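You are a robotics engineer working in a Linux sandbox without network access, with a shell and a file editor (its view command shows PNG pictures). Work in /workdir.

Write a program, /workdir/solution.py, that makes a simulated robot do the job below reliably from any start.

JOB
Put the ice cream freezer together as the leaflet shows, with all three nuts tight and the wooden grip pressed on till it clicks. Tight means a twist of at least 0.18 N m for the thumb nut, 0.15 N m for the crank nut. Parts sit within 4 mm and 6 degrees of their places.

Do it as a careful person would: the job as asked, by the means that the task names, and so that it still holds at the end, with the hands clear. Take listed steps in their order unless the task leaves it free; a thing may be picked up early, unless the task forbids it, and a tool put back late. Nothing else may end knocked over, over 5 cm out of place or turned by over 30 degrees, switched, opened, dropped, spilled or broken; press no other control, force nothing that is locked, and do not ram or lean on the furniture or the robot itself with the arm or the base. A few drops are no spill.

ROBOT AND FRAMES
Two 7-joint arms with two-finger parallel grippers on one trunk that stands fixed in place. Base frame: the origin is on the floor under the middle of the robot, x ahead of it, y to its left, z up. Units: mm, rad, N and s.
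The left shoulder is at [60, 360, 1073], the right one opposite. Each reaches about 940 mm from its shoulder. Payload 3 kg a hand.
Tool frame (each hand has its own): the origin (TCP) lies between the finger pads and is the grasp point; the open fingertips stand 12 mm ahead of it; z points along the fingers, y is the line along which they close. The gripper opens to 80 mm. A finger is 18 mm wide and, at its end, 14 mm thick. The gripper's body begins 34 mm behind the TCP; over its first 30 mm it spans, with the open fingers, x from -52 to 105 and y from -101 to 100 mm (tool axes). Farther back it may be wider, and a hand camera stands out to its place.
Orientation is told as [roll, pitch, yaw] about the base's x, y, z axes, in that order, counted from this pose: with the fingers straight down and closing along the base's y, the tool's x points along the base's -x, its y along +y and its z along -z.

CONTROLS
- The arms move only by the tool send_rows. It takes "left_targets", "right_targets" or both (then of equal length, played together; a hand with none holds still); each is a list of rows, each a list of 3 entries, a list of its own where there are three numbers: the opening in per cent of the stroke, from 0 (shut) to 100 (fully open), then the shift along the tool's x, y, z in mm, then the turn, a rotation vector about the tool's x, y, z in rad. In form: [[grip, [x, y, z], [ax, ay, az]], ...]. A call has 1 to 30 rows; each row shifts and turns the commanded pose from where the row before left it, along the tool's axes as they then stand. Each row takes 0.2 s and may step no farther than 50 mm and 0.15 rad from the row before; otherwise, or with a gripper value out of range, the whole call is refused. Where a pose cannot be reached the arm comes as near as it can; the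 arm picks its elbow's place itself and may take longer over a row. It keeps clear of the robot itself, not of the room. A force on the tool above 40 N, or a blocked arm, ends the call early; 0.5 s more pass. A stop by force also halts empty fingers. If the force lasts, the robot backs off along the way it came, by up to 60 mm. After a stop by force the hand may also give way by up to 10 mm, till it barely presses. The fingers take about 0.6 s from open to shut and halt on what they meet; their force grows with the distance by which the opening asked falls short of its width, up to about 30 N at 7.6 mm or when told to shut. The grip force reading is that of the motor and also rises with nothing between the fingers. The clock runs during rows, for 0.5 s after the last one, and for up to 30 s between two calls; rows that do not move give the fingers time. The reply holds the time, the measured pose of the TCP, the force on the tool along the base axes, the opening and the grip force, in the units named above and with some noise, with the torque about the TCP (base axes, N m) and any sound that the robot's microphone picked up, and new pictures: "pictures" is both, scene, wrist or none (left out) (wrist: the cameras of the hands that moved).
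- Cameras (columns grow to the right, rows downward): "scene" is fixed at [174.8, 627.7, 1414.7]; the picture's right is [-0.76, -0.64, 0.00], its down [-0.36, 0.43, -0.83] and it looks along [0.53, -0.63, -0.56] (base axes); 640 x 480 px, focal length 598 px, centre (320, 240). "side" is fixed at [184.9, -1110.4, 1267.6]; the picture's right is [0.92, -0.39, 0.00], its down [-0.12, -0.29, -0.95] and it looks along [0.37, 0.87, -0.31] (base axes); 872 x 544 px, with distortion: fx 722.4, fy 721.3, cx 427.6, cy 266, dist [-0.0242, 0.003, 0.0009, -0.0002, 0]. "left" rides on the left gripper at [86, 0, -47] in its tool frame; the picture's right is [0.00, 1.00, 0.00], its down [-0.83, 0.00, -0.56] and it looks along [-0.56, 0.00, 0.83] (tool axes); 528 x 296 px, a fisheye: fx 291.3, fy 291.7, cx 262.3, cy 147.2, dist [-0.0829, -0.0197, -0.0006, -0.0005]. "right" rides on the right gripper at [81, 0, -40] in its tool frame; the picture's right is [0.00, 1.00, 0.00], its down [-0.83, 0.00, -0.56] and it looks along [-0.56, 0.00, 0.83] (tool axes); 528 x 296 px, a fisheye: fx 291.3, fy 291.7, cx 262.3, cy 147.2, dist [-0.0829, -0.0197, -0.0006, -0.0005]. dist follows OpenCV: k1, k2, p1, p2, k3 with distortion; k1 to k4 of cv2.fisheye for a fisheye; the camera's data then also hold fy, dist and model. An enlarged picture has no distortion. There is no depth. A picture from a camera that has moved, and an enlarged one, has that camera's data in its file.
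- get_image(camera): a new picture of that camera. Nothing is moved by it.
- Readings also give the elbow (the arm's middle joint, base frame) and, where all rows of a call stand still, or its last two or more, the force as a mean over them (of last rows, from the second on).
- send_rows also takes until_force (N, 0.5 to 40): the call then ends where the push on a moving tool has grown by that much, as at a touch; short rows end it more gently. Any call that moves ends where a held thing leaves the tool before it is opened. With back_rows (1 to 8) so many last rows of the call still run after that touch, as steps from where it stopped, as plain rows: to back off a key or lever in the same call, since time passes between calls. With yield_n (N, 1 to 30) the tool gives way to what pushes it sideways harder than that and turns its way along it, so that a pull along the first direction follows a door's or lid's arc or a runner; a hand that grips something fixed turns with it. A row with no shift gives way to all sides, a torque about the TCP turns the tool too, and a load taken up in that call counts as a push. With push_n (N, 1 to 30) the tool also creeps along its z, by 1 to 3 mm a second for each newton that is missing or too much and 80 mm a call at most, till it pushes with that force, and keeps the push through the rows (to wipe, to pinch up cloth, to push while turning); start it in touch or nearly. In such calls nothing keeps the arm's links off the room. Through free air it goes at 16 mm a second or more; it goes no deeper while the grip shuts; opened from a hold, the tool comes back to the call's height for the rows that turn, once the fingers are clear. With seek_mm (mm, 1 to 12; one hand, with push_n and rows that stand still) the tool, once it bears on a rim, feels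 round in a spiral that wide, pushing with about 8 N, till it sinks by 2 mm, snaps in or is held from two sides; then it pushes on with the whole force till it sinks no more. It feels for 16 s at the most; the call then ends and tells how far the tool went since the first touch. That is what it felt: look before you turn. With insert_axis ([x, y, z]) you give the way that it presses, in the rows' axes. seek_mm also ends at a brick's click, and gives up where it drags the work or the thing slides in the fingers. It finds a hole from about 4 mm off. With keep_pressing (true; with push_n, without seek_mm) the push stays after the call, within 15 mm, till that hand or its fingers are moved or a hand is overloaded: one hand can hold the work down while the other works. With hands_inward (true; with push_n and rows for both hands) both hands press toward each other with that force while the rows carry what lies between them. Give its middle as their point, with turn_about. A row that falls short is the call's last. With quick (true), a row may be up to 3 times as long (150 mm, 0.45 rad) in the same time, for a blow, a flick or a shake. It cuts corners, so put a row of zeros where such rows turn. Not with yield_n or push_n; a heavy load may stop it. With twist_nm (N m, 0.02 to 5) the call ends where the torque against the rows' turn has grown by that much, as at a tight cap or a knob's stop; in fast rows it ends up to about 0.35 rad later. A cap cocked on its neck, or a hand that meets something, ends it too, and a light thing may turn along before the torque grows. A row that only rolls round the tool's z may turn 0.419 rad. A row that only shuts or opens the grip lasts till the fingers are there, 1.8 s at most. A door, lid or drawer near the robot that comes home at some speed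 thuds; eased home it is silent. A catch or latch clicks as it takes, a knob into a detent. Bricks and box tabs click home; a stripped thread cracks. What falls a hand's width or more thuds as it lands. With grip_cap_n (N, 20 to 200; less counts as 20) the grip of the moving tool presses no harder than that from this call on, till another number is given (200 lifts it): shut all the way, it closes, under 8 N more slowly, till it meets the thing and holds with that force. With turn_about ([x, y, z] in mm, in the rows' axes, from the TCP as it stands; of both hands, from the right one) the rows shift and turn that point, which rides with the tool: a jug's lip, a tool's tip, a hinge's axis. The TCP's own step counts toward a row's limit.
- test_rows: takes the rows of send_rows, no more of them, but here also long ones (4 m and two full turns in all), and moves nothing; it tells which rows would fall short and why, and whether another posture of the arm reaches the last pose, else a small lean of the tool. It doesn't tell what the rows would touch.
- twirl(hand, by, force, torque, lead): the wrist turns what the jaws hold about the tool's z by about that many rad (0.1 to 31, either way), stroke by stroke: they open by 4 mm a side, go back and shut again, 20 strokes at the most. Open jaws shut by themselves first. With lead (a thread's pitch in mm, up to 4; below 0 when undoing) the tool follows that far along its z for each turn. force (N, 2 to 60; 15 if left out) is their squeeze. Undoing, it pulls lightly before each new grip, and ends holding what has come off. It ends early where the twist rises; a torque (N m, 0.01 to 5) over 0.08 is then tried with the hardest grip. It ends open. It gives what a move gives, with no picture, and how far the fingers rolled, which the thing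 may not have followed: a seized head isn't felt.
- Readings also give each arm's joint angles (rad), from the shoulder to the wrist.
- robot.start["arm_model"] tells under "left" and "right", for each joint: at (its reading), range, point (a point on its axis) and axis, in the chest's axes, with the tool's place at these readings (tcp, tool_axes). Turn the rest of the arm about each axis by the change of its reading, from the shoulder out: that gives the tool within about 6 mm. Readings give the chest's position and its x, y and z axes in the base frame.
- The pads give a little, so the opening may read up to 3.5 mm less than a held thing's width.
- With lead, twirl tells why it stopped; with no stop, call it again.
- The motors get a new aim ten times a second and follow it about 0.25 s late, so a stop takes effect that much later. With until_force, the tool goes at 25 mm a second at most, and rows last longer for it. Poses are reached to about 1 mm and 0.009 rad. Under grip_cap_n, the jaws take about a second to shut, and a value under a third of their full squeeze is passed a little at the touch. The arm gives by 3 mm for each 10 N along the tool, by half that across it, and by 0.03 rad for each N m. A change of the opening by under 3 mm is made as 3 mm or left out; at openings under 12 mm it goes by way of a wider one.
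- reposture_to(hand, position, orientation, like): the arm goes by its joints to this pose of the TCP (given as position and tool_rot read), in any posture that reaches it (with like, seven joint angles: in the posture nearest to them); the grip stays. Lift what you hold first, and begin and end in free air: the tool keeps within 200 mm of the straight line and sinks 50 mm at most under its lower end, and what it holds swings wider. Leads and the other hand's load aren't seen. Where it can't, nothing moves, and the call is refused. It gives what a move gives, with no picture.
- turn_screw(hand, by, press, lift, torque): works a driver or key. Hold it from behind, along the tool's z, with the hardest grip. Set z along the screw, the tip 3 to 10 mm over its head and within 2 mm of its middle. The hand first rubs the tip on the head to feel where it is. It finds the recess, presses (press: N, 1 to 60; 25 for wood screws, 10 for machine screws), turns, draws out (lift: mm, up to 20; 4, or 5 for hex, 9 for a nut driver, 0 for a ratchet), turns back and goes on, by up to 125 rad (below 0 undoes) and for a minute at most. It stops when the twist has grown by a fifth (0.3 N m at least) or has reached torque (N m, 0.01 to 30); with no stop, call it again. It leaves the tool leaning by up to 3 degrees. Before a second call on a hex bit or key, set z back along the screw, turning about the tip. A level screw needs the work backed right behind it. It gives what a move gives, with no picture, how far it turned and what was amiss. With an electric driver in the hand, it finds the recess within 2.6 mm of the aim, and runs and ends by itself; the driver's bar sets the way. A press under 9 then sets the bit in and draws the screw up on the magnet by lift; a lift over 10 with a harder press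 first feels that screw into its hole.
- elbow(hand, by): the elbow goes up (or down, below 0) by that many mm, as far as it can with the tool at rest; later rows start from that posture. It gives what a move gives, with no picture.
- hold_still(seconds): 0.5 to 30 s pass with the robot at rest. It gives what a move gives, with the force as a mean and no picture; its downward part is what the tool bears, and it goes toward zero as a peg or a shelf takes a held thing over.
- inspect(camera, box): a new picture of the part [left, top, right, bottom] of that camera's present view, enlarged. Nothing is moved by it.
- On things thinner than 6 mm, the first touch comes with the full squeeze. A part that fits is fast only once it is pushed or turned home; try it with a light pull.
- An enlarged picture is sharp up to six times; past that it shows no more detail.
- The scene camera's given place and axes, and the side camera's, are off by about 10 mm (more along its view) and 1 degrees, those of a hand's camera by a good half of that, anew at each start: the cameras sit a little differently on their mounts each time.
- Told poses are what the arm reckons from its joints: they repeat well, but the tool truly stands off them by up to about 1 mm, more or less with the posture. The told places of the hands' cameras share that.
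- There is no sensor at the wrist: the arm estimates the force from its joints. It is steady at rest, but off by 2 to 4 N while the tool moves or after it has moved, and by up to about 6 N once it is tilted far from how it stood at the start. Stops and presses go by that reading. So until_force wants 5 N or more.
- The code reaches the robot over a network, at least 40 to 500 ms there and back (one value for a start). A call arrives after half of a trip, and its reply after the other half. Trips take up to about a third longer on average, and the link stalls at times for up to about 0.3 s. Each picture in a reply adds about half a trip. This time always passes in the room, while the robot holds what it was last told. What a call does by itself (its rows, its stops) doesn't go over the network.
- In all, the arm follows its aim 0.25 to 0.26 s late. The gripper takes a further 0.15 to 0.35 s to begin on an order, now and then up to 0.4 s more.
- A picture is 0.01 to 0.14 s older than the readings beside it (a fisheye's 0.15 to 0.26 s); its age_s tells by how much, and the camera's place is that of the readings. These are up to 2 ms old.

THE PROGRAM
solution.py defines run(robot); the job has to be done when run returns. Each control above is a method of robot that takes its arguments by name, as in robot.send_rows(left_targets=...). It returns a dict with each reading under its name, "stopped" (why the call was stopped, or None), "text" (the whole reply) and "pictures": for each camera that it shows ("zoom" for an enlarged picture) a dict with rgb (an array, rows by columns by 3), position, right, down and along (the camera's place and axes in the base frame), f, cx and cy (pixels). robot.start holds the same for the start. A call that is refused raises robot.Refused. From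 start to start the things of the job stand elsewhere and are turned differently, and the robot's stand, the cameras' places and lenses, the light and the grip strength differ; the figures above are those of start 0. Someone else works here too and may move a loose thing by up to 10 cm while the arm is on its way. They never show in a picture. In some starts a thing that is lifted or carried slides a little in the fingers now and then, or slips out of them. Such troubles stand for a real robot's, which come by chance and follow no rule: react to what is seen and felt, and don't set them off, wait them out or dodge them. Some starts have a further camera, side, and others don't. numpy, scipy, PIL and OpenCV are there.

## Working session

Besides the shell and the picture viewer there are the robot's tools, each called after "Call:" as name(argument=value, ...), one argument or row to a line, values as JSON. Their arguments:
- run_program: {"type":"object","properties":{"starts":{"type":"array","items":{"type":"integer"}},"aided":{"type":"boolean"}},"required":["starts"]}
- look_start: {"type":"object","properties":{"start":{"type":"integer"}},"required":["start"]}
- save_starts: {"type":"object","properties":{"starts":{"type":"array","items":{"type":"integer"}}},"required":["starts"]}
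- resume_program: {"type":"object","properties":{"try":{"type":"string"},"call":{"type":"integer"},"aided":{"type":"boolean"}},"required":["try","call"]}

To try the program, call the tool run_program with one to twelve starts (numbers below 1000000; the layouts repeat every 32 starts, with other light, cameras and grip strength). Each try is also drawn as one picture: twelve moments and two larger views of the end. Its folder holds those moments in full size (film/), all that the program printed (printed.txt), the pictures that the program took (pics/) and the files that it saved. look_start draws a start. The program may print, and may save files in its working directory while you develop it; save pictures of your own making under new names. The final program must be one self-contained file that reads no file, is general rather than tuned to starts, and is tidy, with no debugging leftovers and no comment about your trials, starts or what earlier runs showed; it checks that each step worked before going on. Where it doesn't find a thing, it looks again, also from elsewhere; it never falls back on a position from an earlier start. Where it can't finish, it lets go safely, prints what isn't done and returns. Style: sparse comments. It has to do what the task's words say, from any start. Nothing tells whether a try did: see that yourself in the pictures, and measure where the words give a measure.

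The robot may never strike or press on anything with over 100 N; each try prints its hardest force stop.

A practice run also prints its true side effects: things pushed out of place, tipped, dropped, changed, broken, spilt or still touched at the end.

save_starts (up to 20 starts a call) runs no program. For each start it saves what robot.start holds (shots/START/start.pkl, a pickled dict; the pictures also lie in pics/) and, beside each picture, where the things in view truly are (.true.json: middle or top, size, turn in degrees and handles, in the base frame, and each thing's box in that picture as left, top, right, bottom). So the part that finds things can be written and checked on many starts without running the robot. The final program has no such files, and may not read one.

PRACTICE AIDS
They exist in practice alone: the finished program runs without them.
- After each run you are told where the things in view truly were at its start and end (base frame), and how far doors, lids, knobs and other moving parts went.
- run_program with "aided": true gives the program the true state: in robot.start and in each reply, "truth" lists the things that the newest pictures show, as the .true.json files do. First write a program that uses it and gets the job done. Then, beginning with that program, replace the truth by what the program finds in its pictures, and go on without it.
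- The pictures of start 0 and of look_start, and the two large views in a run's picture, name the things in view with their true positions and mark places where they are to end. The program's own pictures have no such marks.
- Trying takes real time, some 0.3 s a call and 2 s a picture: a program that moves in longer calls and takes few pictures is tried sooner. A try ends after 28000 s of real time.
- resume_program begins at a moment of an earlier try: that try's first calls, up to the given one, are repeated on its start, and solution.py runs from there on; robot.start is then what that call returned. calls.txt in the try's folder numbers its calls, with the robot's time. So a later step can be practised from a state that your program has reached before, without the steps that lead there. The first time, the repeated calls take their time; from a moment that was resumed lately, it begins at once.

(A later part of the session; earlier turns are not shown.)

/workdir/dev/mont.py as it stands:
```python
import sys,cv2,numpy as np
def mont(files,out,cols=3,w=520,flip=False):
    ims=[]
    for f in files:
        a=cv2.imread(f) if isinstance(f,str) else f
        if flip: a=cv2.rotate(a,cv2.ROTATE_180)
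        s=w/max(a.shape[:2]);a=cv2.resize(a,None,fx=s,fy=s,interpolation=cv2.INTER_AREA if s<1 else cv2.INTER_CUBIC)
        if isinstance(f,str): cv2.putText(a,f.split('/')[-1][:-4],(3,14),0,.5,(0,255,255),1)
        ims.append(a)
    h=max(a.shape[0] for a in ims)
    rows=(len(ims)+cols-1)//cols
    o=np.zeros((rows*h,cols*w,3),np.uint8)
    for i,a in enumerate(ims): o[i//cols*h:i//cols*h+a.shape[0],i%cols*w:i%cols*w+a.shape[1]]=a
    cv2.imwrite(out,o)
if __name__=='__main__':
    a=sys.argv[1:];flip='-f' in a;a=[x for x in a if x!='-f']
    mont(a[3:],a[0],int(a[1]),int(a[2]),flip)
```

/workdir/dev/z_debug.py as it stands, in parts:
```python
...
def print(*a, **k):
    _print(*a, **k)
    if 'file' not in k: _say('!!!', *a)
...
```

View /workdir/runs/025_start4/film.png

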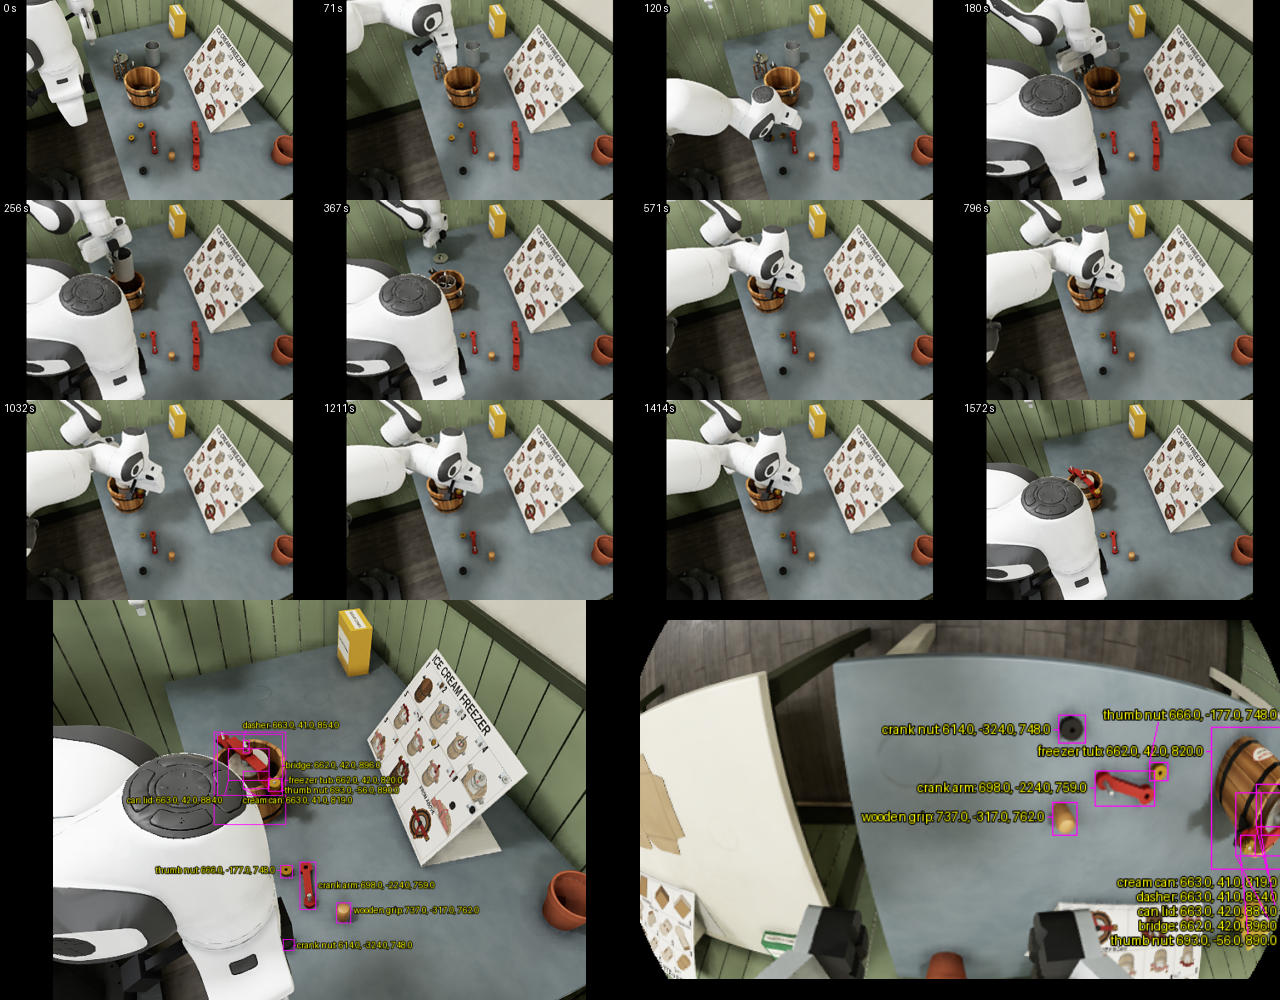

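```bash
cd /workdir; ls runs | tr '\n' ' '; echo; grep -l "twist_nm\|twirl" runs/*/solution.py | tr '\n' ' '; for r in $(grep -l "twist_nm\|twirl(" runs/*/solution.py | xargs -n1 dirname | head -8); do echo "## $r"; grep -n "twist_nm\|twirl(" $r/solution.py | cut -c1-200 | head -5; done
```

```text
002_start1 004_start0 005_start0 006_start0 007_start0 008_start0 009_start0 010_start0 011_start0 012_start0 013_start0 014_start1 014_start11 014_start14 014_start20 014_start23 014_start28 014_start4 014_start8 015_start0 016_start0 017_start0 018_start0 019_start0 020_start0 021_start0 022_start0 023_start0 023_start1 024_start0 024_start2 024_start3 024_start5 025_start0 025_start10 025_start11 025_start12 025_start13 025_start2 025_start4 025_start5 025_start6 025_start7 025_start8 025_start9 
runs/009_start0/solution.py runs/010_start0/solution.py runs/011_start0/solution.py runs/012_start0/solution.py runs/013_start0/solution.py runs/018_start0/solution.py ## runs/011_start0
68:        d=R.call('send_rows',right_targets=[[0,Z,Z]]+[[0,[0,0,0],[0,0,.4]]]*5,twist_nm=0.2)
## runs/012_start0
66:        d=R.call('send_rows',right_targets=[[0,Z,Z]]+[[0,[0,0,0],[0,0,.4]]]*5,twist_nm=0.35)
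## runs/013_start0
72:        print('tw',tw);R.grip(0);R.call('send_rows',right_targets=[[0,Z,[0,0,.03]]]*10,twist_nm=tw);nuts(robot);R.grip(o)
## runs/018_start0
60:        d=robot.send_rows(left_targets=[[0,Z,Z]]+[[0,Z,[0,0,.4]]]*4,twist_nm=.35);L.up(d);m=d['left_moment'][2];f=d['right_contact_force']
```

```bash
cd /workdir; for r in 011 012 013; do echo "## $r"; sed -n '55,80p' runs/${r}_start0/solution.py | cut -c1-220; cut -c1-260 runs/${r}_start0/printed.txt | head -70; done
```

```text
## 011
def nuts(robot):
    for t in robot.get_image(camera='side')['truth']:
        if 'nut' in t['name'] and t['centre'][2]>760: print('  TRUE',t['name'],t['centre'],t['yaw'],t['tilt'],t['foot_top_z'])
Z=[0,0,0]
def run(robot):
    L=H(robot,'left');R=H(robot,'right')
    tub=A([699,1.3,0]);ty=np.radians(-91.3);u=A([np.cos(ty),np.sin(ty),0])
    L.g=60;Rl=pose(ty)
    L.go(tub-104*u+[0,0,1000],Rl);L.fine(tub-104*u+[0,0,930],Rl);L.go(tub-104*u+[0,0,878],Rl,until_force=8);L.grip(0)
    s=tub+102*u;o=42
    R.grip(o);R.go(s+[0,0,904.5],pose(ty+np.pi+1.0));R.go(s+[0,0,904.5],pose(ty+np.pi+1.0))
    for k in range(26):
        R.g=0
        d=R.call('send_rows',right_targets=[[0,Z,Z]]+[[0,[0,0,0],[0,0,.4]]]*5,twist_nm=0.2)
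        if d['stopped']:
            print(d['text']);break
        d=robot.send_rows(right_targets=[[o,Z,Z],[o,[0,0,.32],Z]]+[[o,Z,[0,0,-.4]]]*5)
        if k%4==0: nuts(robot)
    R.still(4);nuts(robot);R.grip(o);R.still(4)
    truth(robot,['bridge','freezer tub','dasher'])
l 154.3 [701.3, 104.7, 999.4] [0.0, -0.002, -1.595] F [-2.2, -1.2, -1.0] M [0.15, -0.08, 0.12] o 48.3 0.1  []
l 156.1 [701.1, 105.7, 929.4] [0.004, -0.002, -1.592] F [-2.6, -2.5, 2.2] M [0.37, -0.17, -0.02] o 48.3 0.1  []
l 158.7 [701.0, 104.9, 877.4] [-0.003, 0.004, -1.591] F [-0.1, -1.2, 2.5] M [0.13, 0.01, 0.09] o 48.3 0.0  []
l 160.5 [701.0, 104.9, 877.6] [-0.003, 0.004, -1.591] F [0.0, -1.2, 2.6] M [0.1, 0.07, 0.07] o 27.9 29.4  []
r 162.0 [696.9, -101.1, 904.7] [0.002, -0.004, 2.245] F [0.2, -0.5, -1.1] M [0.0, -0.08, 0.03] o 33.0 0.0  []
r 163.2 [696.2, -100.3, 904.8] [0.001, 0.005, 2.55] F [-0.9, -1.2, -1.8] M [0.03, -0.17, -0.06] o 33.0 0.0  []
r 163.9 [696.6, -100.6, 903.9] [0.0, -0.003, 2.548] F [-0.1, -1.0, -1.2] M [0.0, -0.04, -0.03] o 33.0 0.1  []
r 166.5 [697.1, -100.8, 904.0] [0.002, -0.003, 0.545] F [0.6, -1.9, -0.6] M [0.05, -0.26, 0.01] o 25.2 29.8  []
  TRUE thumb nut [697.0, -101.0, 896.0] -22.0 0 [888.0, 904.0]
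r 171.0 [697.0, -100.8, 903.7] [0.0, -0.003, 0.544] F [-0.5, -0.1, -1.0] M [-0.05, -0.14, -0.17] o 24.6 30.1  []
r 175.6 [696.7, -101.0, 903.6] [0.0, -0.004, 0.546] F [-1.3, -2.1, -1.1] M [0.04, -0.36, -0.07] o 24.6 30.2  []
r 180.3 [697.0, -101.2, 903.2] [0.002, 0.0, 0.543] F [0.5, 0.5, -1.8] M [-0.11, 0.06, -0.01] o 24.9 30.0  []
r 184.9 [697.2, -100.7, 902.6] [0.0, -0.004, 0.546] F [0.1, -1.8, -1.3] M [-0.08, -0.09, -0.06] o 25.2 30.0  []
  TRUE thumb nut [697.0, -101.0, 894.0] -121.0 0 [886.0, 902.0]
r 190.3 [696.9, -100.7, 901.8] [0.002, -0.001, 0.548] F [-0.8, 0.3, -1.7] M [-0.07, -0.26, -0.08] o 25.5 30.1  []
r 196.1 [696.9, -100.8, 902.0] [0.0, -0.006, 0.541] F [-1.0, -1.0, -1.6] M [0.08, -0.25, -0.09] o 24.9 29.8  []
r 200.7 [696.5, -101.1, 901.4] [0.0, 0.0, 0.543] F [-0.7, -0.5, -0.9] M [0.11, -0.02, -0.02] o 24.9 30.3  []
r 205.5 [696.7, -101.0, 901.4] [0.0, -0.003, 0.546] F [-0.4, 0.2, -0.3] M [-0.09, -0.11, -0.13] o 24.9 30.8  []
  TRUE thumb nut [696.0, -101.0, 893.0] 140.0 0 [885.0, 901.0]
r 210.2 [696.9, -100.9, 901.0] [-0.002, -0.004, 0.546] F [-1.1, -1.0, -2.0] M [-0.03, -0.21, -0.1] o 25.2 29.8  []
r 214.9 [697.2, -100.8, 900.9] [0.002, -0.005, 0.548] F [-0.7, -1.6, -1.8] M [0.12, -0.17, -0.06] o 25.2 29.8  []
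r 219.5 [696.5, -100.9, 900.6] [-0.002, -0.005, 0.544] F [0.0, -0.5, -1.8] M [0.05, -0.04, -0.09] o 25.2 30.0  []
r 224.5 [696.2, -101.1, 900.1] [0.0, -0.004, 0.545] F [-1.3, 0.1, -2.0] M [0.02, -0.27, -0.18] o 24.9 29.7  []
  TRUE thumb nut [696.0, -101.0, 892.0] 42.0 0 [884.0, 900.0]
r 229.3 [696.7, -101.1, 900.4] [0.0, 0.0, 1.34] F [-0.8, -0.7, -1.7] M [-0.05, -0.13, -0.1] o 24.6 29.6 stopped in row 5 (right hand): the torque grew by the amount []
clock: 229.3
left_position: [701.1, 105.1, 877.6]
left_tool_rot: [-0.002, 0.003, -1.593]
left_contact_force: [0.1, 0.5, 2.6]
left_moment: [0.13, 0.28, -0.02]
left_opening: 27.9
left_grip_force: 29.8
left_joint angles: [0.204, 0.667, 0.206, 1.625, -0.171, 0.869, -1.115]
left_elbow: [309.9, 290.9, 1271.0]
right_position: [696.7, -101.1, 900.4]
right_tool_rot: [0.0, 0.0, 1.34]
right_contact_force: [-0.8, -0.7, -1.7]
right_moment: [-0.05, -0.13, -0.1]
right_opening: 24.6
right_grip_force: 29.6
right_joint angles: [0.251, 0.616, 0.159, 1.639, -0.117, 0.895, -0.887]
right_elbow: [298.1, -285.1, 1284.0]
right joints allow a turn about the tool's z of: [3.316, -3.142]
chest position: [0.1, 0.1, 1073.0]
chest axes: [[1.0, 0.0, 0.0], [0.0, 1.0, 0.0], [0.0, 0.0, 1.0]]
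stopped in row 5 (right hand): the torque grew by the amount asked; the commanded pose is now the measured one
r 230.7 [696.7, -101.1, 900.4] [0.0, 0.0, 1.34] F [-0.3, -0.7, -1.8] M [-0.05, -0.12, -0.1] o 24.6 30.3  []
  TRUE thumb nut [697.0, -101.0, 892.0] -27.0 0 [884.0, 900.0]
r 232.3 [696.7, -101.1, 900.4] [0.0, 0.0, 1.34] F [-0.7, -0.6, -1.7] M [-0.03, -0.13, -0.11] o 33.6 0.1  []
r 233.7 [696.7, -101.1, 900.4] [0.0, 0.0, 1.34] F [-0.7, -0.6, -1.8] M [-0.04, -0.13, -0.12] o 33.6 0.1  []
  TRUE bridge [698.0, 2.0, 896.0] -92.0 0 [875.0, 917.0]
  TRUE freezer tub [699.0, 1.0, 820.0] -91.0 0 [740.0, 901.0]
  TRUE dasher [698.0, 2.0, 854.0] -90.0 0 [763.0, 945.0]
## 012
def nuts(robot):
    for t in robot.get_image(camera='side')['truth']:
        if 'nut' in t['name'] and t['centre'][2]>760: print('  TRUE',t['name'],t['centre'],t['yaw'],t['tilt'],t['foot_top_z'])
Z=[0,0,0]
def run(robot):
    L=H(robot,'left');R=H(robot,'right')
    tub=A([699,1.3,0]);ty=np.radians(-91.3);u=A([np.cos(ty),np.sin(ty),0])
    s=tub+102*u;o=42;R.g=o
    R.go(s+[0,0,900.3],pose(ty+np.pi+1.0))
    for k in range(12):
        R.g=0
        d=R.call('send_rows',right_targets=[[0,Z,Z]]+[[0,[0,0,0],[0,0,.4]]]*5,twist_nm=0.35)
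        if d['stopped']:
            break
        d=robot.send_rows(right_targets=[[o,Z,Z],[o,[0,0,.32],Z]]+[[o,Z,[0,0,-.4]]]*5)
    R.still(3);nuts(robot);R.grip(o);R.still(3)
    R.go(R.p,pose(ty+np.pi+1.0));R.grip(0)
    for k in range(8):
        R.call('send_rows',right_targets=[[0,[0,0,0],[0,0,.02]]]);
    nuts(robot);R.grip(o)
    truth(robot,['bridge','freezer tub','dasher'])
r 236.3 [696.6, -101.1, 900.1] [0.004, 0.0, 2.553] F [-0.5, -0.6, -0.6] M [0.0, -0.15, -0.2] o 33.6 0.0  []
r 240.0 [696.0, -101.1, 899.8] [0.004, -0.003, 0.546] F [-0.5, -0.5, -2.0] M [-0.05, -0.15, -0.14] o 25.2 30.1  []
r 244.6 [696.7, -101.2, 900.9] [0.002, -0.001, 0.547] F [-2.9, -2.2, -1.0] M [0.1, -0.19, -0.09] o 24.6 29.9  []
r 249.9 [697.1, -100.9, 900.5] [0.002, -0.002, 0.551] F [-1.0, 1.1, 0.1] M [-0.16, -0.16, -0.19] o 24.6 29.8  []
r 254.7 [697.0, -101.2, 899.0] [0.002, -0.004, 0.548] F [-0.8, -0.1, -2.3] M [0.01, -0.21, -0.01] o 24.9 30.3  []
r 259.6 [697.2, -101.1, 898.8] [0.002, -0.002, 0.548] F [-0.5, 0.1, -1.9] M [-0.11, -0.04, -0.1] o 25.2 30.3  []
r 263.9 [696.7, -101.5, 898.8] [0.0, -0.002, 1.339] F [-0.2, 0.5, -2.3] M [-0.03, -0.1, -0.08] o 24.6 30.2 stopped in row 5 (right hand): the torque grew by the amount []
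r 265.1 [696.7, -101.5, 898.8] [0.0, -0.002, 1.339] F [-0.5, 0.3, -2.1] M [-0.07, -0.12, -0.07] o 24.6 30.2  []
  TRUE thumb nut [697.0, -101.0, 890.0] 62.0 0 [882.0, 898.0]
r 266.7 [696.7, -101.5, 898.8] [0.0, -0.002, 1.339] F [-0.6, 0.2, -2.2] M [-0.06, -0.13, -0.08] o 33.6 0.1  []
r 267.9 [696.7, -101.5, 898.8] [0.0, -0.002, 1.339] F [-0.6, 0.3, -2.2] M [-0.06, -0.12, -0.09] o 33.6 0.1  []
r 270.2 [696.7, -101.6, 898.1] [0.0, 0.002, 2.553] F [-0.7, -0.7, -1.1] M [-0.04, -0.15, -0.13] o 33.6 0.1  []
r 271.4 [696.7, -101.2, 898.2] [0.0, 0.002, 2.543] F [1.0, 0.9, -1.5] M [-0.08, -0.06, -0.13] o 25.2 29.9  []
r 272.2 [696.7, -101.2, 898.2] [0.0, 0.002, 2.529] F [-0.6, 0.1, -1.8] M [-0.05, -0.14, 0.01] o 25.2 29.8  []
r 273.0 [696.7, -101.2, 898.3] [-0.002, 0.002, 2.513] F [-1.3, -0.3, -1.4] M [-0.07, -0.16, -0.01] o 24.9 30.1  []
r 273.8 [696.7, -101.3, 898.3] [0.0, 0.002, 2.491] F [-1.4, -0.3, -2.0] M [-0.11, -0.24, 0.03] o 24.9 30.2  []
r 274.6 [696.7, -101.2, 898.3] [0.0, 0.002, 2.468] F [-0.6, -0.4, -1.5] M [-0.11, -0.09, -0.01] o 24.9 29.9  []
r 275.3 [696.7, -101.2, 898.3] [0.0, 0.002, 2.452] F [0.4, -0.6, -1.1] M [-0.02, -0.07, -0.05] o 24.9 29.6  []
r 276.1 [696.7, -101.2, 898.3] [0.0, 0.002, 2.426] F [0.2, -0.6, -1.3] M [-0.01, 0.01, -0.05] o 24.6 29.8  []
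r 276.9 [696.7, -101.3, 898.3] [0.0, 0.002, 2.412] F [0.4, -0.7, -2.1] M [0.02, -0.02, -0.04] o 24.6 30.0  []
r 277.6 [696.7, -101.3, 898.3] [0.0, 0.002, 2.395] F [0.4, -0.4, -1.7] M [-0.01, -0.02, -0.01] o 24.6 30.1  []
  TRUE thumb nut [696.0, -101.0, 890.0] 61.0 0 [882.0, 898.0]
r 279.2 [696.8, -101.3, 898.3] [0.0, 0.002, 2.384] F [0.7, -0.1, -1.8] M [-0.04, 0.0, -0.13] o 33.6 0.1  []
  TRUE bridge [698.0, 1.0, 896.0] -92.0 0 [875.0, 917.0]
  TRUE freezer tub [699.0, 1.0, 820.0] -91.0 0 [740.0, 901.0]
  TRUE dasher [698.0, 1.0, 854.0] -91.0 0 [763.0, 945.0]
## 013
def nuts(robot):
    for t in robot.get_image(camera='side')['truth']:
        if 'nut' in t['name'] and t['centre'][2]>760: print('  TRUE',t['name'],t['centre'],t['yaw'],t['tilt'],t['foot_top_z'])
Z=[0,0,0]
def run(robot):
    L=H(robot,'left');R=H(robot,'right')
    tub=A([699,1.3,0]);ty=np.radians(-91.3);u=A([np.cos(ty),np.sin(ty),0])
    s=tub+102*u;o=42;R.g=o
    R.go(s+[0,0,899.3],pose(ty+np.pi+1.0))
    for k in range(5):
        d=robot.send_rows(right_targets=[[0,Z,Z]]+[[0,Z,[0,0,.4]]]*5+[[o,Z,Z]]+[[o,Z,[0,0,-.4]]]*5)
    R.up(d);nuts(robot);R.grip(0)
    for k in range(7):
        R.call('send_rows',right_targets=[[0,Z,[0,0,.1]]]*2);nuts(robot)
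    R.still(3);R.grip(o)
    R.go(R.p,pose(ty+np.pi+0.8))
    for tw in(.15,.25,.35,.5):
        print('tw',tw);R.grip(0);R.call('send_rows',right_targets=[[0,Z,[0,0,.03]]]*10,twist_nm=tw);nuts(robot);R.grip(o)
    R.go(R.p,pose(ty+np.pi+0.3))
    R.call('twirl',hand='right',by=0.5,torque=0.3);nuts(robot)
    R.call('twirl',hand='right',by=0.5,torque=0.6);nuts(robot)
r 236.3 [696.5, -100.7, 899.4] [0.004, 0.0, 2.55] F [-0.4, -0.8, -0.5] M [0.02, -0.13, -0.17] o 33.6 0.0  []
  TRUE thumb nut [697.0, -101.0, 890.0] 118.0 0 [882.0, 898.0]
r 256.4 [696.4, -100.8, 899.3] [0.002, 0.0, 2.552] F [-1.3, 0.7, -1.4] M [-0.02, -0.23, -0.22] o 25.2 30.1  []
r 257.4 [696.5, -100.7, 899.2] [0.002, 0.0, 2.351] F [-0.4, -0.7, -2.5] M [0.11, -0.16, -0.21] o 25.2 30.3  []
  TRUE thumb nut [697.0, -101.0, 890.0] 106.0 0 [882.0, 898.0]
r 258.6 [696.6, -100.6, 899.2] [0.001, 0.0, 2.147] F [-0.5, -0.6, -2.8] M [0.05, -0.23, -0.02] o 25.2 30.4  []
  TRUE thumb nut [697.0, -101.0, 890.0] 94.0 0 [882.0, 898.0]
r 259.7 [696.7, -100.5, 899.2] [0.002, 0.0, 1.951] F [-0.3, -0.3, -1.7] M [-0.05, -0.14, 0.01] o 25.2 30.3  []
  TRUE thumb nut [697.0, -101.0, 890.0] 83.0 0 [882.0, 898.0]
r 260.8 [696.8, -100.4, 899.2] [0.001, 0.0, 1.75] F [-1.0, -0.1, -1.5] M [0.04, -0.18, 0.09] o 25.2 29.9  []
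  TRUE thumb nut [697.0, -101.0, 890.0] 72.0 0 [882.0, 898.0]
r 262.0 [696.5, -101.6, 899.2] [0.002, -0.002, 1.548] F [-1.7, -3.4, -0.8] M [0.13, -0.13, -0.02] o 25.2 30.2  []
  TRUE thumb nut [696.0, -101.0, 890.0] 65.0 0 [882.0, 898.0]
r 263.1 [696.6, -100.8, 899.0] [0.002, -0.003, 1.356] F [-1.2, 0.7, -0.1] M [-0.03, -0.2, -0.01] o 24.6 30.2  []
  TRUE thumb nut [696.0, -101.0, 890.0] 62.0 0 [882.0, 898.0]
r 264.2 [696.6, -100.9, 899.0] [0.002, -0.003, 1.155] F [-1.5, 0.4, -1.6] M [-0.13, -0.28, 0.09] o 24.6 29.6  []
  TRUE thumb nut [696.0, -101.0, 890.0] 52.0 0 [882.0, 898.0]
r 265.5 [696.6, -100.9, 899.0] [0.002, -0.004, 1.152] F [-1.6, -0.2, -1.6] M [-0.11, -0.27, -0.02] o 24.6 30.3  []
r 267.0 [696.6, -100.9, 899.0] [0.002, -0.004, 1.152] F [-1.3, 0.2, -1.7] M [-0.13, -0.25, -0.1] o 33.6 0.1  []
r 269.4 [696.9, -102.3, 899.5] [0.0, 0.003, 2.347] F [-1.2, -0.4, -1.1] M [0.01, -0.14, -0.18] o 33.6 0.0  []
tw 0.15
r 270.4 [696.1, -101.0, 899.2] [-0.002, 0.003, 2.346] F [-0.8, -0.2, -1.1] M [0.0, -0.09, -0.16] o 24.9 29.8  []
r 272.3 [696.3, -101.2, 899.2] [0.0, 0.004, 2.236] F [-1.2, -0.7, -1.8] M [0.06, -0.1, -0.29] o 24.6 30.1 stopped in row 5 (right hand): the torque grew by the amount []
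  TRUE thumb nut [696.0, -101.0, 890.0] 52.0 0 [882.0, 898.0]
r 273.9 [696.3, -101.2, 899.2] [0.0, 0.004, 2.237] F [-1.0, -0.7, -1.9] M [0.03, -0.08, -0.18] o 33.6 0.0  []
tw 0.25
r 275.1 [696.3, -101.2, 899.2] [0.0, 0.002, 2.237] F [-1.1, -0.6, -1.8] M [0.03, -0.11, -0.15] o 24.6 29.8  []
r 276.1 [696.5, -101.4, 899.2] [0.0, 0.004, 2.213] F [0.6, 0.2, -1.8] M [0.03, 0.06, -0.35] o 24.6 29.8 stopped in row 3 (right hand): the torque grew by the amount []
  TRUE thumb nut [696.0, -101.0, 890.0] 51.0 0 [882.0, 898.0]
r 277.4 [696.5, -101.3, 899.3] [0.0, 0.004, 2.222] F [0.4, 0.0, -1.5] M [0.01, 0.07, -0.08] o 33.6 0.1  []
tw 0.35
r 278.6 [696.5, -101.3, 899.3] [0.0, 0.004, 2.222] F [0.6, 0.3, -1.5] M [0.0, 0.08, -0.08] o 24.6 29.9  []
r 279.9 [696.5, -101.4, 899.3] [0.0, 0.004, 2.163] F [-0.9, 0.8, -1.8] M [-0.09, -0.01, -0.05] o 24.6 29.9 stopped in row 3 (right hand): the torque grew by the amount []
  TRUE thumb nut [696.0, -101.0, 890.0] 49.0 0 [882.0, 898.0]
r 281.5 [696.6, -101.5, 899.3] [0.0, 0.004, 2.163] F [-0.7, 0.5, -1.7] M [-0.1, 0.0, -0.01] o 33.6 0.1  []
tw 0.5
r 282.7 [696.6, -101.5, 899.3] [0.0, 0.004, 2.163] F [-0.4, 0.4, -1.6] M [-0.07, 0.01, -0.01] o 24.6 29.7  []
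r 286.1 [696.2, -101.5, 899.5] [0.002, 0.002, 1.874] F [-1.9, -0.9, -1.7] M [0.01, -0.12, 0.12] o 25.2 29.9  []
  TRUE thumb nut [696.0, -101.0, 890.0] 48.0 0 [882.0, 898.0]
r 287.3 [696.2, -101.4, 899.5] [0.002, 0.002, 1.866] F [-1.6, -0.5, -1.9] M [0.01, -0.13, -0.07] o 33.3 0.1  []
r 288.1 [696.0, -101.6, 899.2] [-0.005, -0.002, 1.85] F [-0.4, -0.3, -2.1] M [-0.02, -0.01, -0.06] o 33.3 0.2  []
r 294.8 [696.2, -101.3, 899.5] [-0.002, -0.003, 1.346] F [-0.7, 0.1, -2.3] M [0.02, -0.09, -0.09] o 39.6 0.2  ['fingers rolled: 0.506', 'strokes: 1']
  TRUE thumb nut [696.0, -101.0, 890.0] 48.0 0 [882.0, 898.0]
r 300.7 [696.5, -101.6, 899.5] [0.0, -0.004, 0.85] F [-1.1, -0.9, -1.9] M [-0.05, -0.16, 0.02] o 39.6 0.0  ['fingers rolled: 0.506', 'strokes: 1']
  TRUE thumb nut [697.0, -101.0, 890.0] 48.0 0 [882.0, 898.0]
```

```bash
cd /workdir; grep -v "stops so far" runs/025_start0/log.txt | awk '/682 c384/{f=1} f' | cut -c1-260 | head -32; echo; grep -v "stops so far" runs/025_start10/log.txt | awk '/651 c374/{f=1} f' | cut -c1-200 | tail -32
```

```text
682 c384   fit37 thumb nut agree 0.95 shift [ 0.06  0.14 -0.02] turn [ 0.01 -0.   -0.09]
682 c384   confirmed [ 0.06  0.14 -0.02] [663.5 94.2 888.8 y-75.7 l0.0]
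682 c384 ===== tightening the thumb nut 17:37:49 124
691 c387   feel free [715.6 -107.3 873.9 y104.6 l49.0] off [ 0.55  0.25 -0.68] F [ 0.7 -0.7  1.1] o 47.7
700 c394   fit38 thumb nut agree 0.96 shift [-1.22 -0.18 -0.45] turn [-0.02 -0.02 -0.3 ]
708 c399   feel free [663.1 94.0 902.1 y-12.8 l0.1] off [ 0.82  0.04 -0.76] F [ 1.8 -0.3  1.4] o 34.2
756 c409   twist -0.04 o 25.2 [-2.2 -0.8  0.2]
761 c411   twist -0.02 o 25.2 [ 0.6 -0.1 -0.1]
766 c413   twist -0.01 o 24.9 [-1.9 -0.7  0.2]
772 c415   twist 0.04 o 24.6 [-0.2  1.   0.6]
778 c417   twist 0.02 o 24.9 [-0.2 -0.2 -0.1]
783 c419   twist -0.04 o 25.2 [-0.8  0.6  1.9]
788 c421   twist 0.02 o 25.2 [ 0.   0.3 -0.1]
793 c423   twist 0.12 o 24.6 [ 1.1 -1.   0.4]
799 c425   twist -0.03 o 24.9 [-2.7  0.1  1.4]
804 c427   twist -0.01 o 24.9 [-2.1 -0.9  0.9]
809 c429   twist 0.01 o 24.9 [-1.1  0.2  3.2]
815 c431   twist 0.02 o 24.9 [ 2.6 -1.6 -0.1]
820 c433   twist -0.05 o 24.9 [ 0.2 -0.1  1. ]
825 c435   twist -0.02 o 24.9 [ 0.4 -0.1  0.8]
829 c436    STOP stopped in row 14 (left hand): the force on the tool passed its limit at 40 N (the readings are from after the stop); the commanded pose is now the me
832 c438 !!! While tightening the thumb nut: stopped in row 14 (left hand): the force on the tool passed its limit at 40 N (the readings are from after the stop); the commanded pose is now the measured one.
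848 c445   feel free [715.2 -107.6 874.7 y104.4 l48.7] off [ 0.15 -0.05  0.12] F [ 0.2  0.8 -0.7] o 47.7
857 c453   fit39 thumb nut agree 0.94 shift [-0.29  1.32 -5.84] turn [ 0.01  0.01 -0.  ]
865 c458   feel free [662.4 95.6 896.9 y-12.0 l0.2] off [ 0.42  0.31 -0.12] F [-0.2 -0.5  2.4] o 34.2
873 c464   twist -0.18 o 25.2 [-2.8  1.1  1.7]
878 c466   twist 0.09 o 25.2 [-0.5  0.4  0.9]
883 c468   twist 0.10 o 25.2 [-2.  -0.5 -0.1]
888 c470   twist 0.07 o 25.2 [ 1.8 -1.3 -0.1]
894 c472   twist -0.03 o 25.2 [ 1.8  0.4 -0.8]
900 c474   twist -0.12 o 25.5 [0.4 0.8 0.2]
905 c476   twist 0.06 o 25.2 [ 0.2 -0.7  0.2]

760 c416   twist -0.13 o 25.0 [-1.2  1.1  3.4]
765 c418   twist -0.01 o 24.4 [-1.1  1.1  0. ]
770 c420   twist 0.09 o 25.2 [-1.9  0.8  1. ]
776 c422   twist 0.00 o 25.0 [ 0.  -0.4  0.1]
782 c424   twist 0.24 o 25.2 [ 1.8 -0.8  0.1]
786 c426   twist 0.21 o 25.2 [ 0.  -2.1  1.2]
790 c428   twist 0.19 o 25.0 [ 0.7  0.2 -0.1]
794 c430   twist 0.18 o 25.0 [-1.8  2.1  0.9]
797 c432   twist 0.31 o 24.7 [ 1.3 -1.   0. ]
801 c434   twist -0.09 o 23.9 [-2.  -0.9 -0.8]
807 c436   twist 0.17 o 25.2 [-1.3  1.2  0.9]
810 c438   twist 0.17 o 25.0 [ 0.2 -0.3  0. ]
814 c440   twist 0.00 o 23.9 [ 0.3 -1.3 -0.2]
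819 c442   twist 0.02 o 25.0 [-0.9  1.5  0.9]
825 c444   twist 0.18 o 25.0 [ 0.5  0.  -0.3]
829 c446   twist 0.22 o 25.0 [0.  0.2 0.3]
833 c448   twist 0.22 o 25.0 [-1.5  0.4  0.7]
837 c450   twist 0.24 o 25.0 [-1.   1.8 -0.7]
841 c452   twist 0.21 o 24.4 [-0.2  2.5  1.2]
844 c453    STOP stopped in row 6 (left hand): the held thing left the tool; the commanded pose is now the measured one
846 c455 !!! While tightening the thumb nut: stopped in row 6 (left hand): the held thing left the tool; the commanded pose is now the measured one.
866 c465   feel free [695.7 -118.2 876.1 y101.1 l48.4] off [-0.41 -0.73 -0.21] F [ 1.  -1.7  0.3] o 47.6
875 c472   fit39 thumb nut agree 0.22 shift [-0.22  2.62 -2.78] turn [-0.  0.  0.]
878 c474 !!! While tightening the thumb nut: the thumb nut is not where it was expected.
892 c481   feel free [696.2 -118.2 876.4 y100.9 l48.7] off [ 0.09 -0.73  0.09] F [ 1.2 -1.5  0. ] o 47.6
901 c488   fit40 thumb nut agree 0.23 shift [-0.39  5.22 -1.93] turn [-0. -0.  0.]
905 c490 !!! While tightening the thumb nut: the thumb nut is not where it was expected.
919 c497   feel free [695.7 -118.2 876.1 y100.8 l48.6] off [-0.41 -0.73 -0.21] F [-0.3 -0.4  0.2] o 47.8
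928 c504   fit41 thumb nut agree 0.23 shift [ 0.01  1.48 -5.  ] turn [-0.  0. -0.]
931 c506 !!! While tightening the thumb nut: the thumb nut is not where it was expected.
936 c510 !!! Not done: tightening the thumb nut, mounting the crank arm, mounting the crank nut, tightening the crank nut, mounting the wooden grip, pressing the wooden grip on, setting the crank as s
948 c513 END
```

```bash
cd /workdir; python3 dev/mont.py /tmp/m.png 1 1056 runs/025_start10/fit038.jpg runs/025_start10/fit039.jpg; grep -v "stops so far" runs/025_start10/log.txt | awk '/651 c374/{f=1} f' | cut -c1-200 | head -12
```

```text
651 c374   fit37 thumb nut agree 0.97 shift [ 0.05  0.59 -0.99] turn [-0.    0.   -1.78]
651 c374   confirmed [ 0.05  0.59 -0.99] [657.1 87.5 889.0 y-81.0 l0.0]
651 c374 ===== tightening the thumb nut 17:38:25 119
662 c377   feel free [695.9 -117.6 876.1 y101.1 l48.6] off [-0.21 -0.13 -0.21] F [ 0.7 -0.3  0.2] o 47.6
671 c384   fit38 thumb nut agree 0.94 shift [ 2.03 -0.02 -0.69] turn [-0.02 -0.02 -0.69]
679 c389   feel free [659.2 87.8 903.1 y-16.0 l0.1] off [0.03 0.3  0.33] F [-0.1 -1.4  0.2] o 34.3
711 c398   twist 0.04 o 24.7 [-1.3  1.5  2.5]
716 c400   twist -0.01 o 24.7 [-1.1 -1.  -0.1]
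722 c402   twist -0.15 o 25.0 [-0.4 -0.6  1.9]
727 c404   twist -0.15 o 25.2 [-3.6 -0.4  2.5]
732 c406   twist -0.03 o 25.0 [-0.5 -0.2  0. ]
738 c408   twist -0.03 o 24.7 [-0.5  0.2  0. ]
```

View /tmp/m.png

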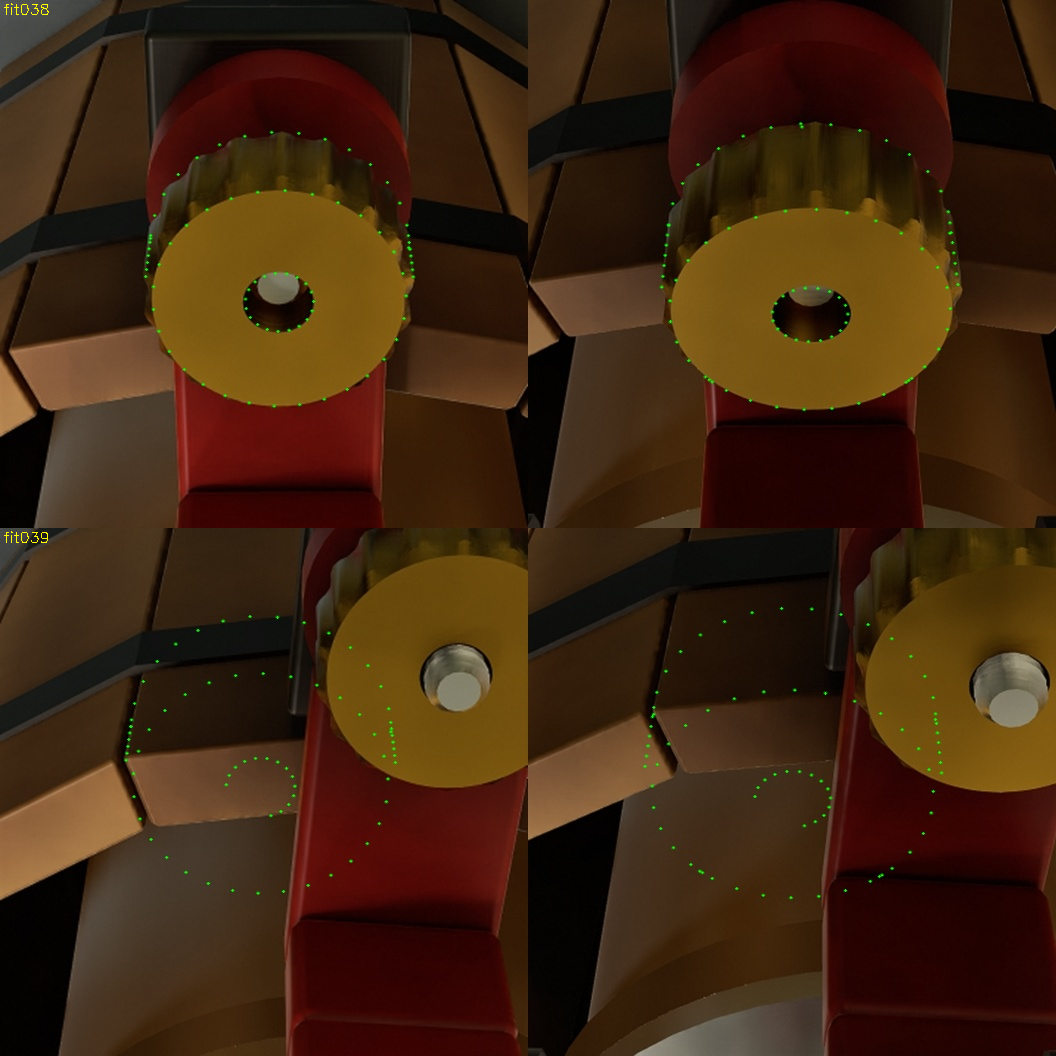

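```bash
cd /workdir; cat > solution.py <<'E'
import numpy as np
Z=[0,0,0]
def nut(robot):
    for t in robot.get_image(camera='right')['truth']:
        if 'thumb nut' in t['name'] and t['centre'][2]>760: return f"nut {t['centre']} yaw {t['yaw']}"
def show(tag,d): print(tag,'yaw %.3f'%d['right_tool_rot'][2],'Mz',d['right_moment'][2],'F',d['right_contact_force'],'o',d['right_opening'],d['right_grip_force'],(d['stopped'] or '')[:60],end=' ')
def run(robot):
    o=42
    d=robot.send_rows(right_targets=[[o,Z,Z]]+[[o,Z,[0,0,-.375]]]*4); show('back',d); print(nut(robot))
    for k in range(9):
        d=robot.send_rows(right_targets=[[0,Z,Z]]); show(f'shut{k}',d); print()
        ms=[]
        for j in range(10):
            d=robot.send_rows(right_targets=[[0,Z,[0,0,.04]]]*2); ms.append(d['right_moment'][2])
        show('end',d); print(nut(robot), ms)
        d=robot.send_rows(right_targets=[[o,Z,Z]]); show('open',d); print()
        d=robot.send_rows(right_targets=[[o,Z,[0,0,-.4]]]*2)
E
```

```text
(no output)
```

Call:
resume_program(
  try="025_start4",
  call=357,
  aided=true,
)

```text
start 4: the program ran to its end; ended at 758 s after 128 calls; force stops 0; side effects: ic tub is still touched; picture: runs/026_start4/film.png
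truly, at the start (base frame, mm): freezer tub middle [744.0, 31.0, 820.0], turned -85.0 degrees; cream can middle [886.0, 270.0, 799.0], turned -84.0 degrees; dasher middle [683.0, 218.0, 831.0], turned -78.0 degrees; can lid middle [720.0, 369.0, 754.0], turned -99.0 degrees; bridge middle [857.0, -296.0, 761.0], turned -116.0 degrees; crank arm middle [698.0, -224.0, 759.0], turned -106.0 degrees; thumb nut middle [674.0, -126.0, 748.0], turned -11.0 degrees; thumb nut middle [616.0, -171.0, 748.0], turned -21.0 degrees; crank nut middle [614.0, -324.0, 748.0], turned 29.0 degrees; wooden grip middle [737.0, -317.0, 762.0], turned 14.0 degrees
truly, at the end (base frame, mm): freezer tub middle [671.0, 37.0, 820.0], turned -69.0 degrees; cream can middle [672.0, 37.0, 819.0], turned -109.0 degrees; dasher middle [672.0, 38.0, 854.0], turned -130.0 degrees; can lid middle [672.0, 37.0, 884.0], turned -123.0 degrees; bridge middle [671.0, 38.0, 896.0], turned -69.0 degrees; crank arm middle [698.0, -224.0, 759.0], turned -106.0 degrees; thumb nut middle [666.0, -177.0, 748.0], turned -12.0 degrees; thumb nut middle [708.0, -58.0, 890.0], turned 12.0 degrees; crank nut middle [614.0, -324.0, 748.0], turned 29.0 degrees; wooden grip middle [737.0, -317.0, 762.0], turned 14.0 degrees; leaflet middle [1075.0, -86.0, 873.0], turned -100.0 degrees
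 yaw 2.351 Mz 0.0 F [-2.5, -1.4, -0.9] o 34.2 0.1  nut [708.0, -58.0, 891.0] yaw -41.0
shut0 yaw 2.343 Mz 0.02 F [0.6, -2.0, -0.1] o 25.2 22.4  
end yaw 1.541 Mz 0.06 F [1.3, -0.9, 2.5] o 25.2 21.7  nut [708.0, -58.0, 891.0] yaw -86.0 [0.06, 0.04, -0.03, -0.04, 0.0, 0.0, -0.11, 0.06, -0.02, 0.06]
open yaw 1.541 Mz 0.06 F [0.8, -0.6, 2.6] o 33.3 0.1  
shut1 yaw 2.347 Mz -0.02 F [0.3, 2.1, 1.3] o 24.9 21.8  
end yaw 1.545 Mz -0.02 F [-0.2, 0.3, -0.4] o 24.9 22.2  nut [708.0, -57.0, 890.0] yaw -133.0 [0.12, 0.11, -0.03, 0.05, 0.03, 0.06, -0.03, 0.03, 0.09, -0.02]
open yaw 1.545 Mz 0.0 F [0.0, -0.7, 0.4] o 33.9 0.2  
shut2 yaw 2.342 Mz 0.0 F [-1.6, -1.2, 1.1] o 25.2 22.0  
end yaw 1.546 Mz 0.07 F [-0.6, -0.2, 0.4] o 25.2 22.4  nut [708.0, -58.0, 890.0] yaw -179.0 [-0.08, -0.01, -0.07, 0.03, -0.02, -0.06, 0.05, 0.03, 0.03, 0.07]
open yaw 1.546 Mz 0.05 F [-0.6, -0.3, 0.2] o 33.3 0.1  
shut3 yaw 2.349 Mz -0.06 F [-0.1, -1.6, -0.2] o 24.9 21.6  
end yaw 1.548 Mz -0.12 F [1.3, 1.1, 2.2] o 24.9 22.4  nut [709.0, -57.0, 890.0] yaw 135.0 [-0.13, -0.07, 0.1, 0.02, -0.11, -0.02, 0.04, -0.01, -0.05, -0.12]
open yaw 1.548 Mz -0.11 F [1.3, 0.9, 2.1] o 33.9 0.1  
shut4 yaw 2.348 Mz -0.05 F [-1.2, 0.2, 0.2] o 25.2 22.0  
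end yaw 1.551 Mz -0.06 F [0.4, 0.6, 0.4] o 25.2 21.8  nut [708.0, -58.0, 890.0] yaw 89.0 [-0.02, -0.02, 0.0, -0.04, 0.0, 0.02, 0.04, -0.04, -0.09, -0.06]
open yaw 1.551 Mz -0.07 F [-0.5, 0.2, 0.5] o 33.3 0.0  
shut5 yaw 2.351 Mz -0.14 F [1.1, 1.0, 0.2] o 24.9 21.5  
end yaw 1.556 Mz -0.04 F [1.2, 1.7, -0.4] o 24.9 22.2  nut [708.0, -58.0, 890.0] yaw 43.0 [-0.03, -0.08, -0.06, -0.16, -0.11, 0.02, 0.01, 0.02, -0.02, -0.04]
open yaw 1.551 Mz -0.09 F [-0.7, -1.4, 0.8] o 33.9 0.1  
shut6 yaw 2.347 Mz 0.03 F [-1.4, -0.1, 0.7] o 25.2 21.4  
end yaw 1.559 Mz 0.17 F [-3.1, -3.5, 2.3] o 24.9 21.7  nut [708.0, -58.0, 890.0] yaw 20.0 [0.11, 0.17, 0.02, 0.04, 0.02, 0.06, 0.16, 0.15, 0.19, 0.17]
open yaw 1.551 Mz 0.12 F [-0.4, -0.2, -0.5] o 33.9 0.0  
shut7 yaw 2.353 Mz 0.08 F [1.7, 0.8, 0.9] o 25.2 22.3  
end yaw 1.555 Mz 0.16 F [-0.3, -0.9, 0.0] o 24.9 21.7  nut [708.0, -58.0, 890.0] yaw 15.0 [-0.03, 0.12, 0.19, 0.28, 0.13, 0.06, 0.12, 0.01, -0.04, 0.16]
open yaw 1.553 Mz -0.06 F [-0.2, -1.1, -0.1] o 33.9 0.1  
shut8 yaw 2.349 Mz 0.02 F [0.8, 0.6, -0.1] o 25.2 21.9  
end yaw 1.550 Mz 0.04 F [0.1, 0.2, -0.3] o 24.9 21.8  nut [708.0, -58.0, 890.0] yaw 12.0 [-0.02, 0.03, 0.11, 0.04, 0.11, 0.16, 0.11, 0.15, -0.06, 0.04]
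open yaw 1.550 Mz 0.0 F [-0.6, 0.1, 0.2] o 33.9 0.1
```

```bash
cd /workdir; cat > dev/xh.py <<'E'
import numpy as np
Z=[0,0,0]
def nut(robot):
    for t in robot.get_image(camera='right')['truth']:
        if 'thumb nut' in t['name'] and t['centre'][2]>760: return f"nut {t['centre']} yaw {t['yaw']}"
def show(tag,d): print(tag,'t%.0f'%d['clock'],'yaw %.3f'%d['right_tool_rot'][2],'Mz',d['right_moment'][2],'o',d['right_opening'],d['right_grip_force'],(d['stopped'] or '')[:80],[l[:300] for l in d['text'].split('\n') if l.strip() and not l.startswith(('left','right','chest','clock','stopped in','stops so'))],end=' ')
o=42
def back(robot,to=2.35):
    d=robot.send_rows(right_targets=[[o,Z,Z]]); a=d['right_tool_rot'][2]-to; n=int(abs(a)/.4)+1
    return robot.send_rows(right_targets=[[o,Z,[0,0,a/n]]]*n)
E
cat dev/xh.py > solution.py; cat >> solution.py <<'E'
def run(robot):
    back(robot)
    for k in range(4):
        d=robot.send_rows(right_targets=[[0,Z,Z]]+[[0,Z,[0,0,.2]]]*4); back(robot)
    print(nut(robot))
    for f in (2,2,2,2,4,4,8,8,12,12,16,16,22,22,30,30):
        d=robot.twirl(hand='right',by=0.8,force=f,lead=0.1); show(f'f{f}',d); print(nut(robot)); back(robot)
    for tq in (0.15,0.2,0.3):
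        d=robot.twirl(hand='right',by=0.8,force=30,torque=tq,lead=0.1); show(f'tq{tq}',d); print(nut(robot)); back(robot)
    for k in range(6):
        d=robot.send_rows(right_targets=[[0,Z,Z]]+[[0,Z,[0,0,.4]]]*2); show('fast',d); print(nut(robot)); back(robot)
E
```

```text
(no output)
```

Call:
resume_program(
  try="025_start4",
  call=357,
  aided=true,
)

```text
start 4: the program ran to its end; ended at 1004 s after 115 calls; force stops 0; side effects: ic tub is still touched; picture: runs/027_start4/film.png
truly, at the start (base frame, mm): freezer tub middle [744.0, 31.0, 820.0], turned -85.0 degrees; cream can middle [886.0, 270.0, 799.0], turned -84.0 degrees; dasher middle [683.0, 218.0, 831.0], turned -78.0 degrees; can lid middle [720.0, 369.0, 754.0], turned -99.0 degrees; bridge middle [857.0, -296.0, 761.0], turned -116.0 degrees; crank arm middle [698.0, -224.0, 759.0], turned -106.0 degrees; thumb nut middle [674.0, -126.0, 748.0], turned -11.0 degrees; thumb nut middle [616.0, -171.0, 748.0], turned -21.0 degrees; crank nut middle [614.0, -324.0, 748.0], turned 29.0 degrees; wooden grip middle [737.0, -317.0, 762.0], turned 14.0 degrees
truly, at the end (base frame, mm): freezer tub middle [671.0, 32.0, 820.0], turned -70.0 degrees; cream can middle [672.0, 32.0, 819.0], turned -110.0 degrees; dasher middle [672.0, 33.0, 854.0], turned -131.0 degrees; can lid middle [672.0, 33.0, 884.0], turned -124.0 degrees; bridge middle [671.0, 33.0, 896.0], turned -70.0 degrees; crank arm middle [698.0, -224.0, 759.0], turned -106.0 degrees; thumb nut middle [666.0, -177.0, 748.0], turned -12.0 degrees; thumb nut middle [706.0, -63.0, 890.0], turned 12.0 degrees; crank nut middle [614.0, -324.0, 748.0], turned 29.0 degrees; wooden grip middle [737.0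, -317.0, 762.0], turned 14.0 degrees; leaflet middle [1075.0, -86.0, 873.0], turned -100.0 degrees
 890.0] yaw 14.0
f12 t808 yaw 1.592 Mz 0.0 o 39.5 0.0  ['fingers rolled: 0.803', 'strokes: 3'] nut [707.0, -59.0, 890.0] yaw 14.0
f12 t831 yaw 1.591 Mz -0.02 o 39.5 0.0  ['fingers rolled: 0.803', 'strokes: 3'] nut [707.0, -60.0, 890.0] yaw 14.0
f16 t853 yaw 1.996 Mz -0.14 o 39.5 0.1  ['fingers rolled: 0.803', 'strokes: 3'] nut [707.0, -60.0, 890.0] yaw 14.0
f16 t875 yaw 1.585 Mz 0.04 o 39.5 0.0  ['fingers rolled: 0.803', 'strokes: 3'] nut [706.0, -61.0, 890.0] yaw 13.0
f22 t890 yaw 1.913 Mz -0.05 o 38.9 0.0 it turns too hard, or the strokes slip, at about 0.28 N m ['fingers rolled: 0.454', 'strokes: 2', 'stopped: it turns too hard, or the strokes slip, at about 0.28 N m'] nut [707.0, -60.0, 890.0] yaw 13.0
f22 t905 yaw 2.014 Mz 0.06 o 39.5 0.1 it turns too hard, or the strokes slip, at about 0.27 N m ['fingers rolled: 0.367', 'strokes: 2', 'stopped: it turns too hard, or the strokes slip, at about 0.27 N m'] nut [706.0, -61.0, 890.0] yaw 13.0
f30 t920 yaw 2.340 Mz -0.07 o 38.9 0.0 it turns too hard, or the strokes slip, at about 0.21 N m ['fingers rolled: 0.017', 'strokes: 2', 'stopped: it turns too hard, or the strokes slip, at about 0.21 N m'] nut [707.0, -61.0, 890.0] yaw 13.0
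f30 t935 yaw 2.013 Mz 0.05 o 39.5 0.1 it turns too hard, or the strokes slip, at about 0.29 N m ['fingers rolled: 0.367', 'strokes: 2', 'stopped: it turns too hard, or the strokes slip, at about 0.29 N m'] nut [707.0, -61.0, 890.0] yaw 13.0
tq0.15 t950 yaw 2.006 Mz 0.05 o 39.5 0.0 the twist at the wrist rose to the torque asked for ['fingers rolled: 0.244', 'strokes: 2', 'stopped: the twist at the wrist rose to the torque asked for'] nut [706.0, -62.0, 890.0] yaw 13.0
tq0.2 t964 yaw 1.997 Mz 0.05 o 39.5 0.0 the twist at the wrist rose to the torque asked for ['fingers rolled: 0.332', 'strokes: 2', 'stopped: the twist at the wrist rose to the torque asked for'] nut [706.0, -62.0, 890.0] yaw 13.0
tq0.3 t974 yaw 1.550 Mz -0.05 o 39.5 0.1  ['fingers rolled: 0.803', 'strokes: 1'] nut [706.0, -62.0, 890.0] yaw 12.0
fast t978 yaw 1.544 Mz -0.14 o 24.4 22.4  [] nut [706.0, -63.0, 890.0] yaw 12.0
fast t983 yaw 1.550 Mz -0.02 o 24.4 21.8  [] nut [706.0, -63.0, 890.0] yaw 12.0
fast t988 yaw 1.550 Mz -0.02 o 24.4 22.3  [] nut [706.0, -63.0, 890.0] yaw 12.0
fast t992 yaw 1.548 Mz 0.17 o 24.6 22.2  [] nut [706.0, -63.0, 890.0] yaw 12.0
fast t997 yaw 1.552 Mz -0.09 o 24.4 22.2  [] nut [706.0, -63.0, 890.0] yaw 12.0
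fast t1002 yaw 1.548 Mz -0.08 o 24.6 21.7  [] nut [706.0, -63.0, 890.0] yaw 12.0
```

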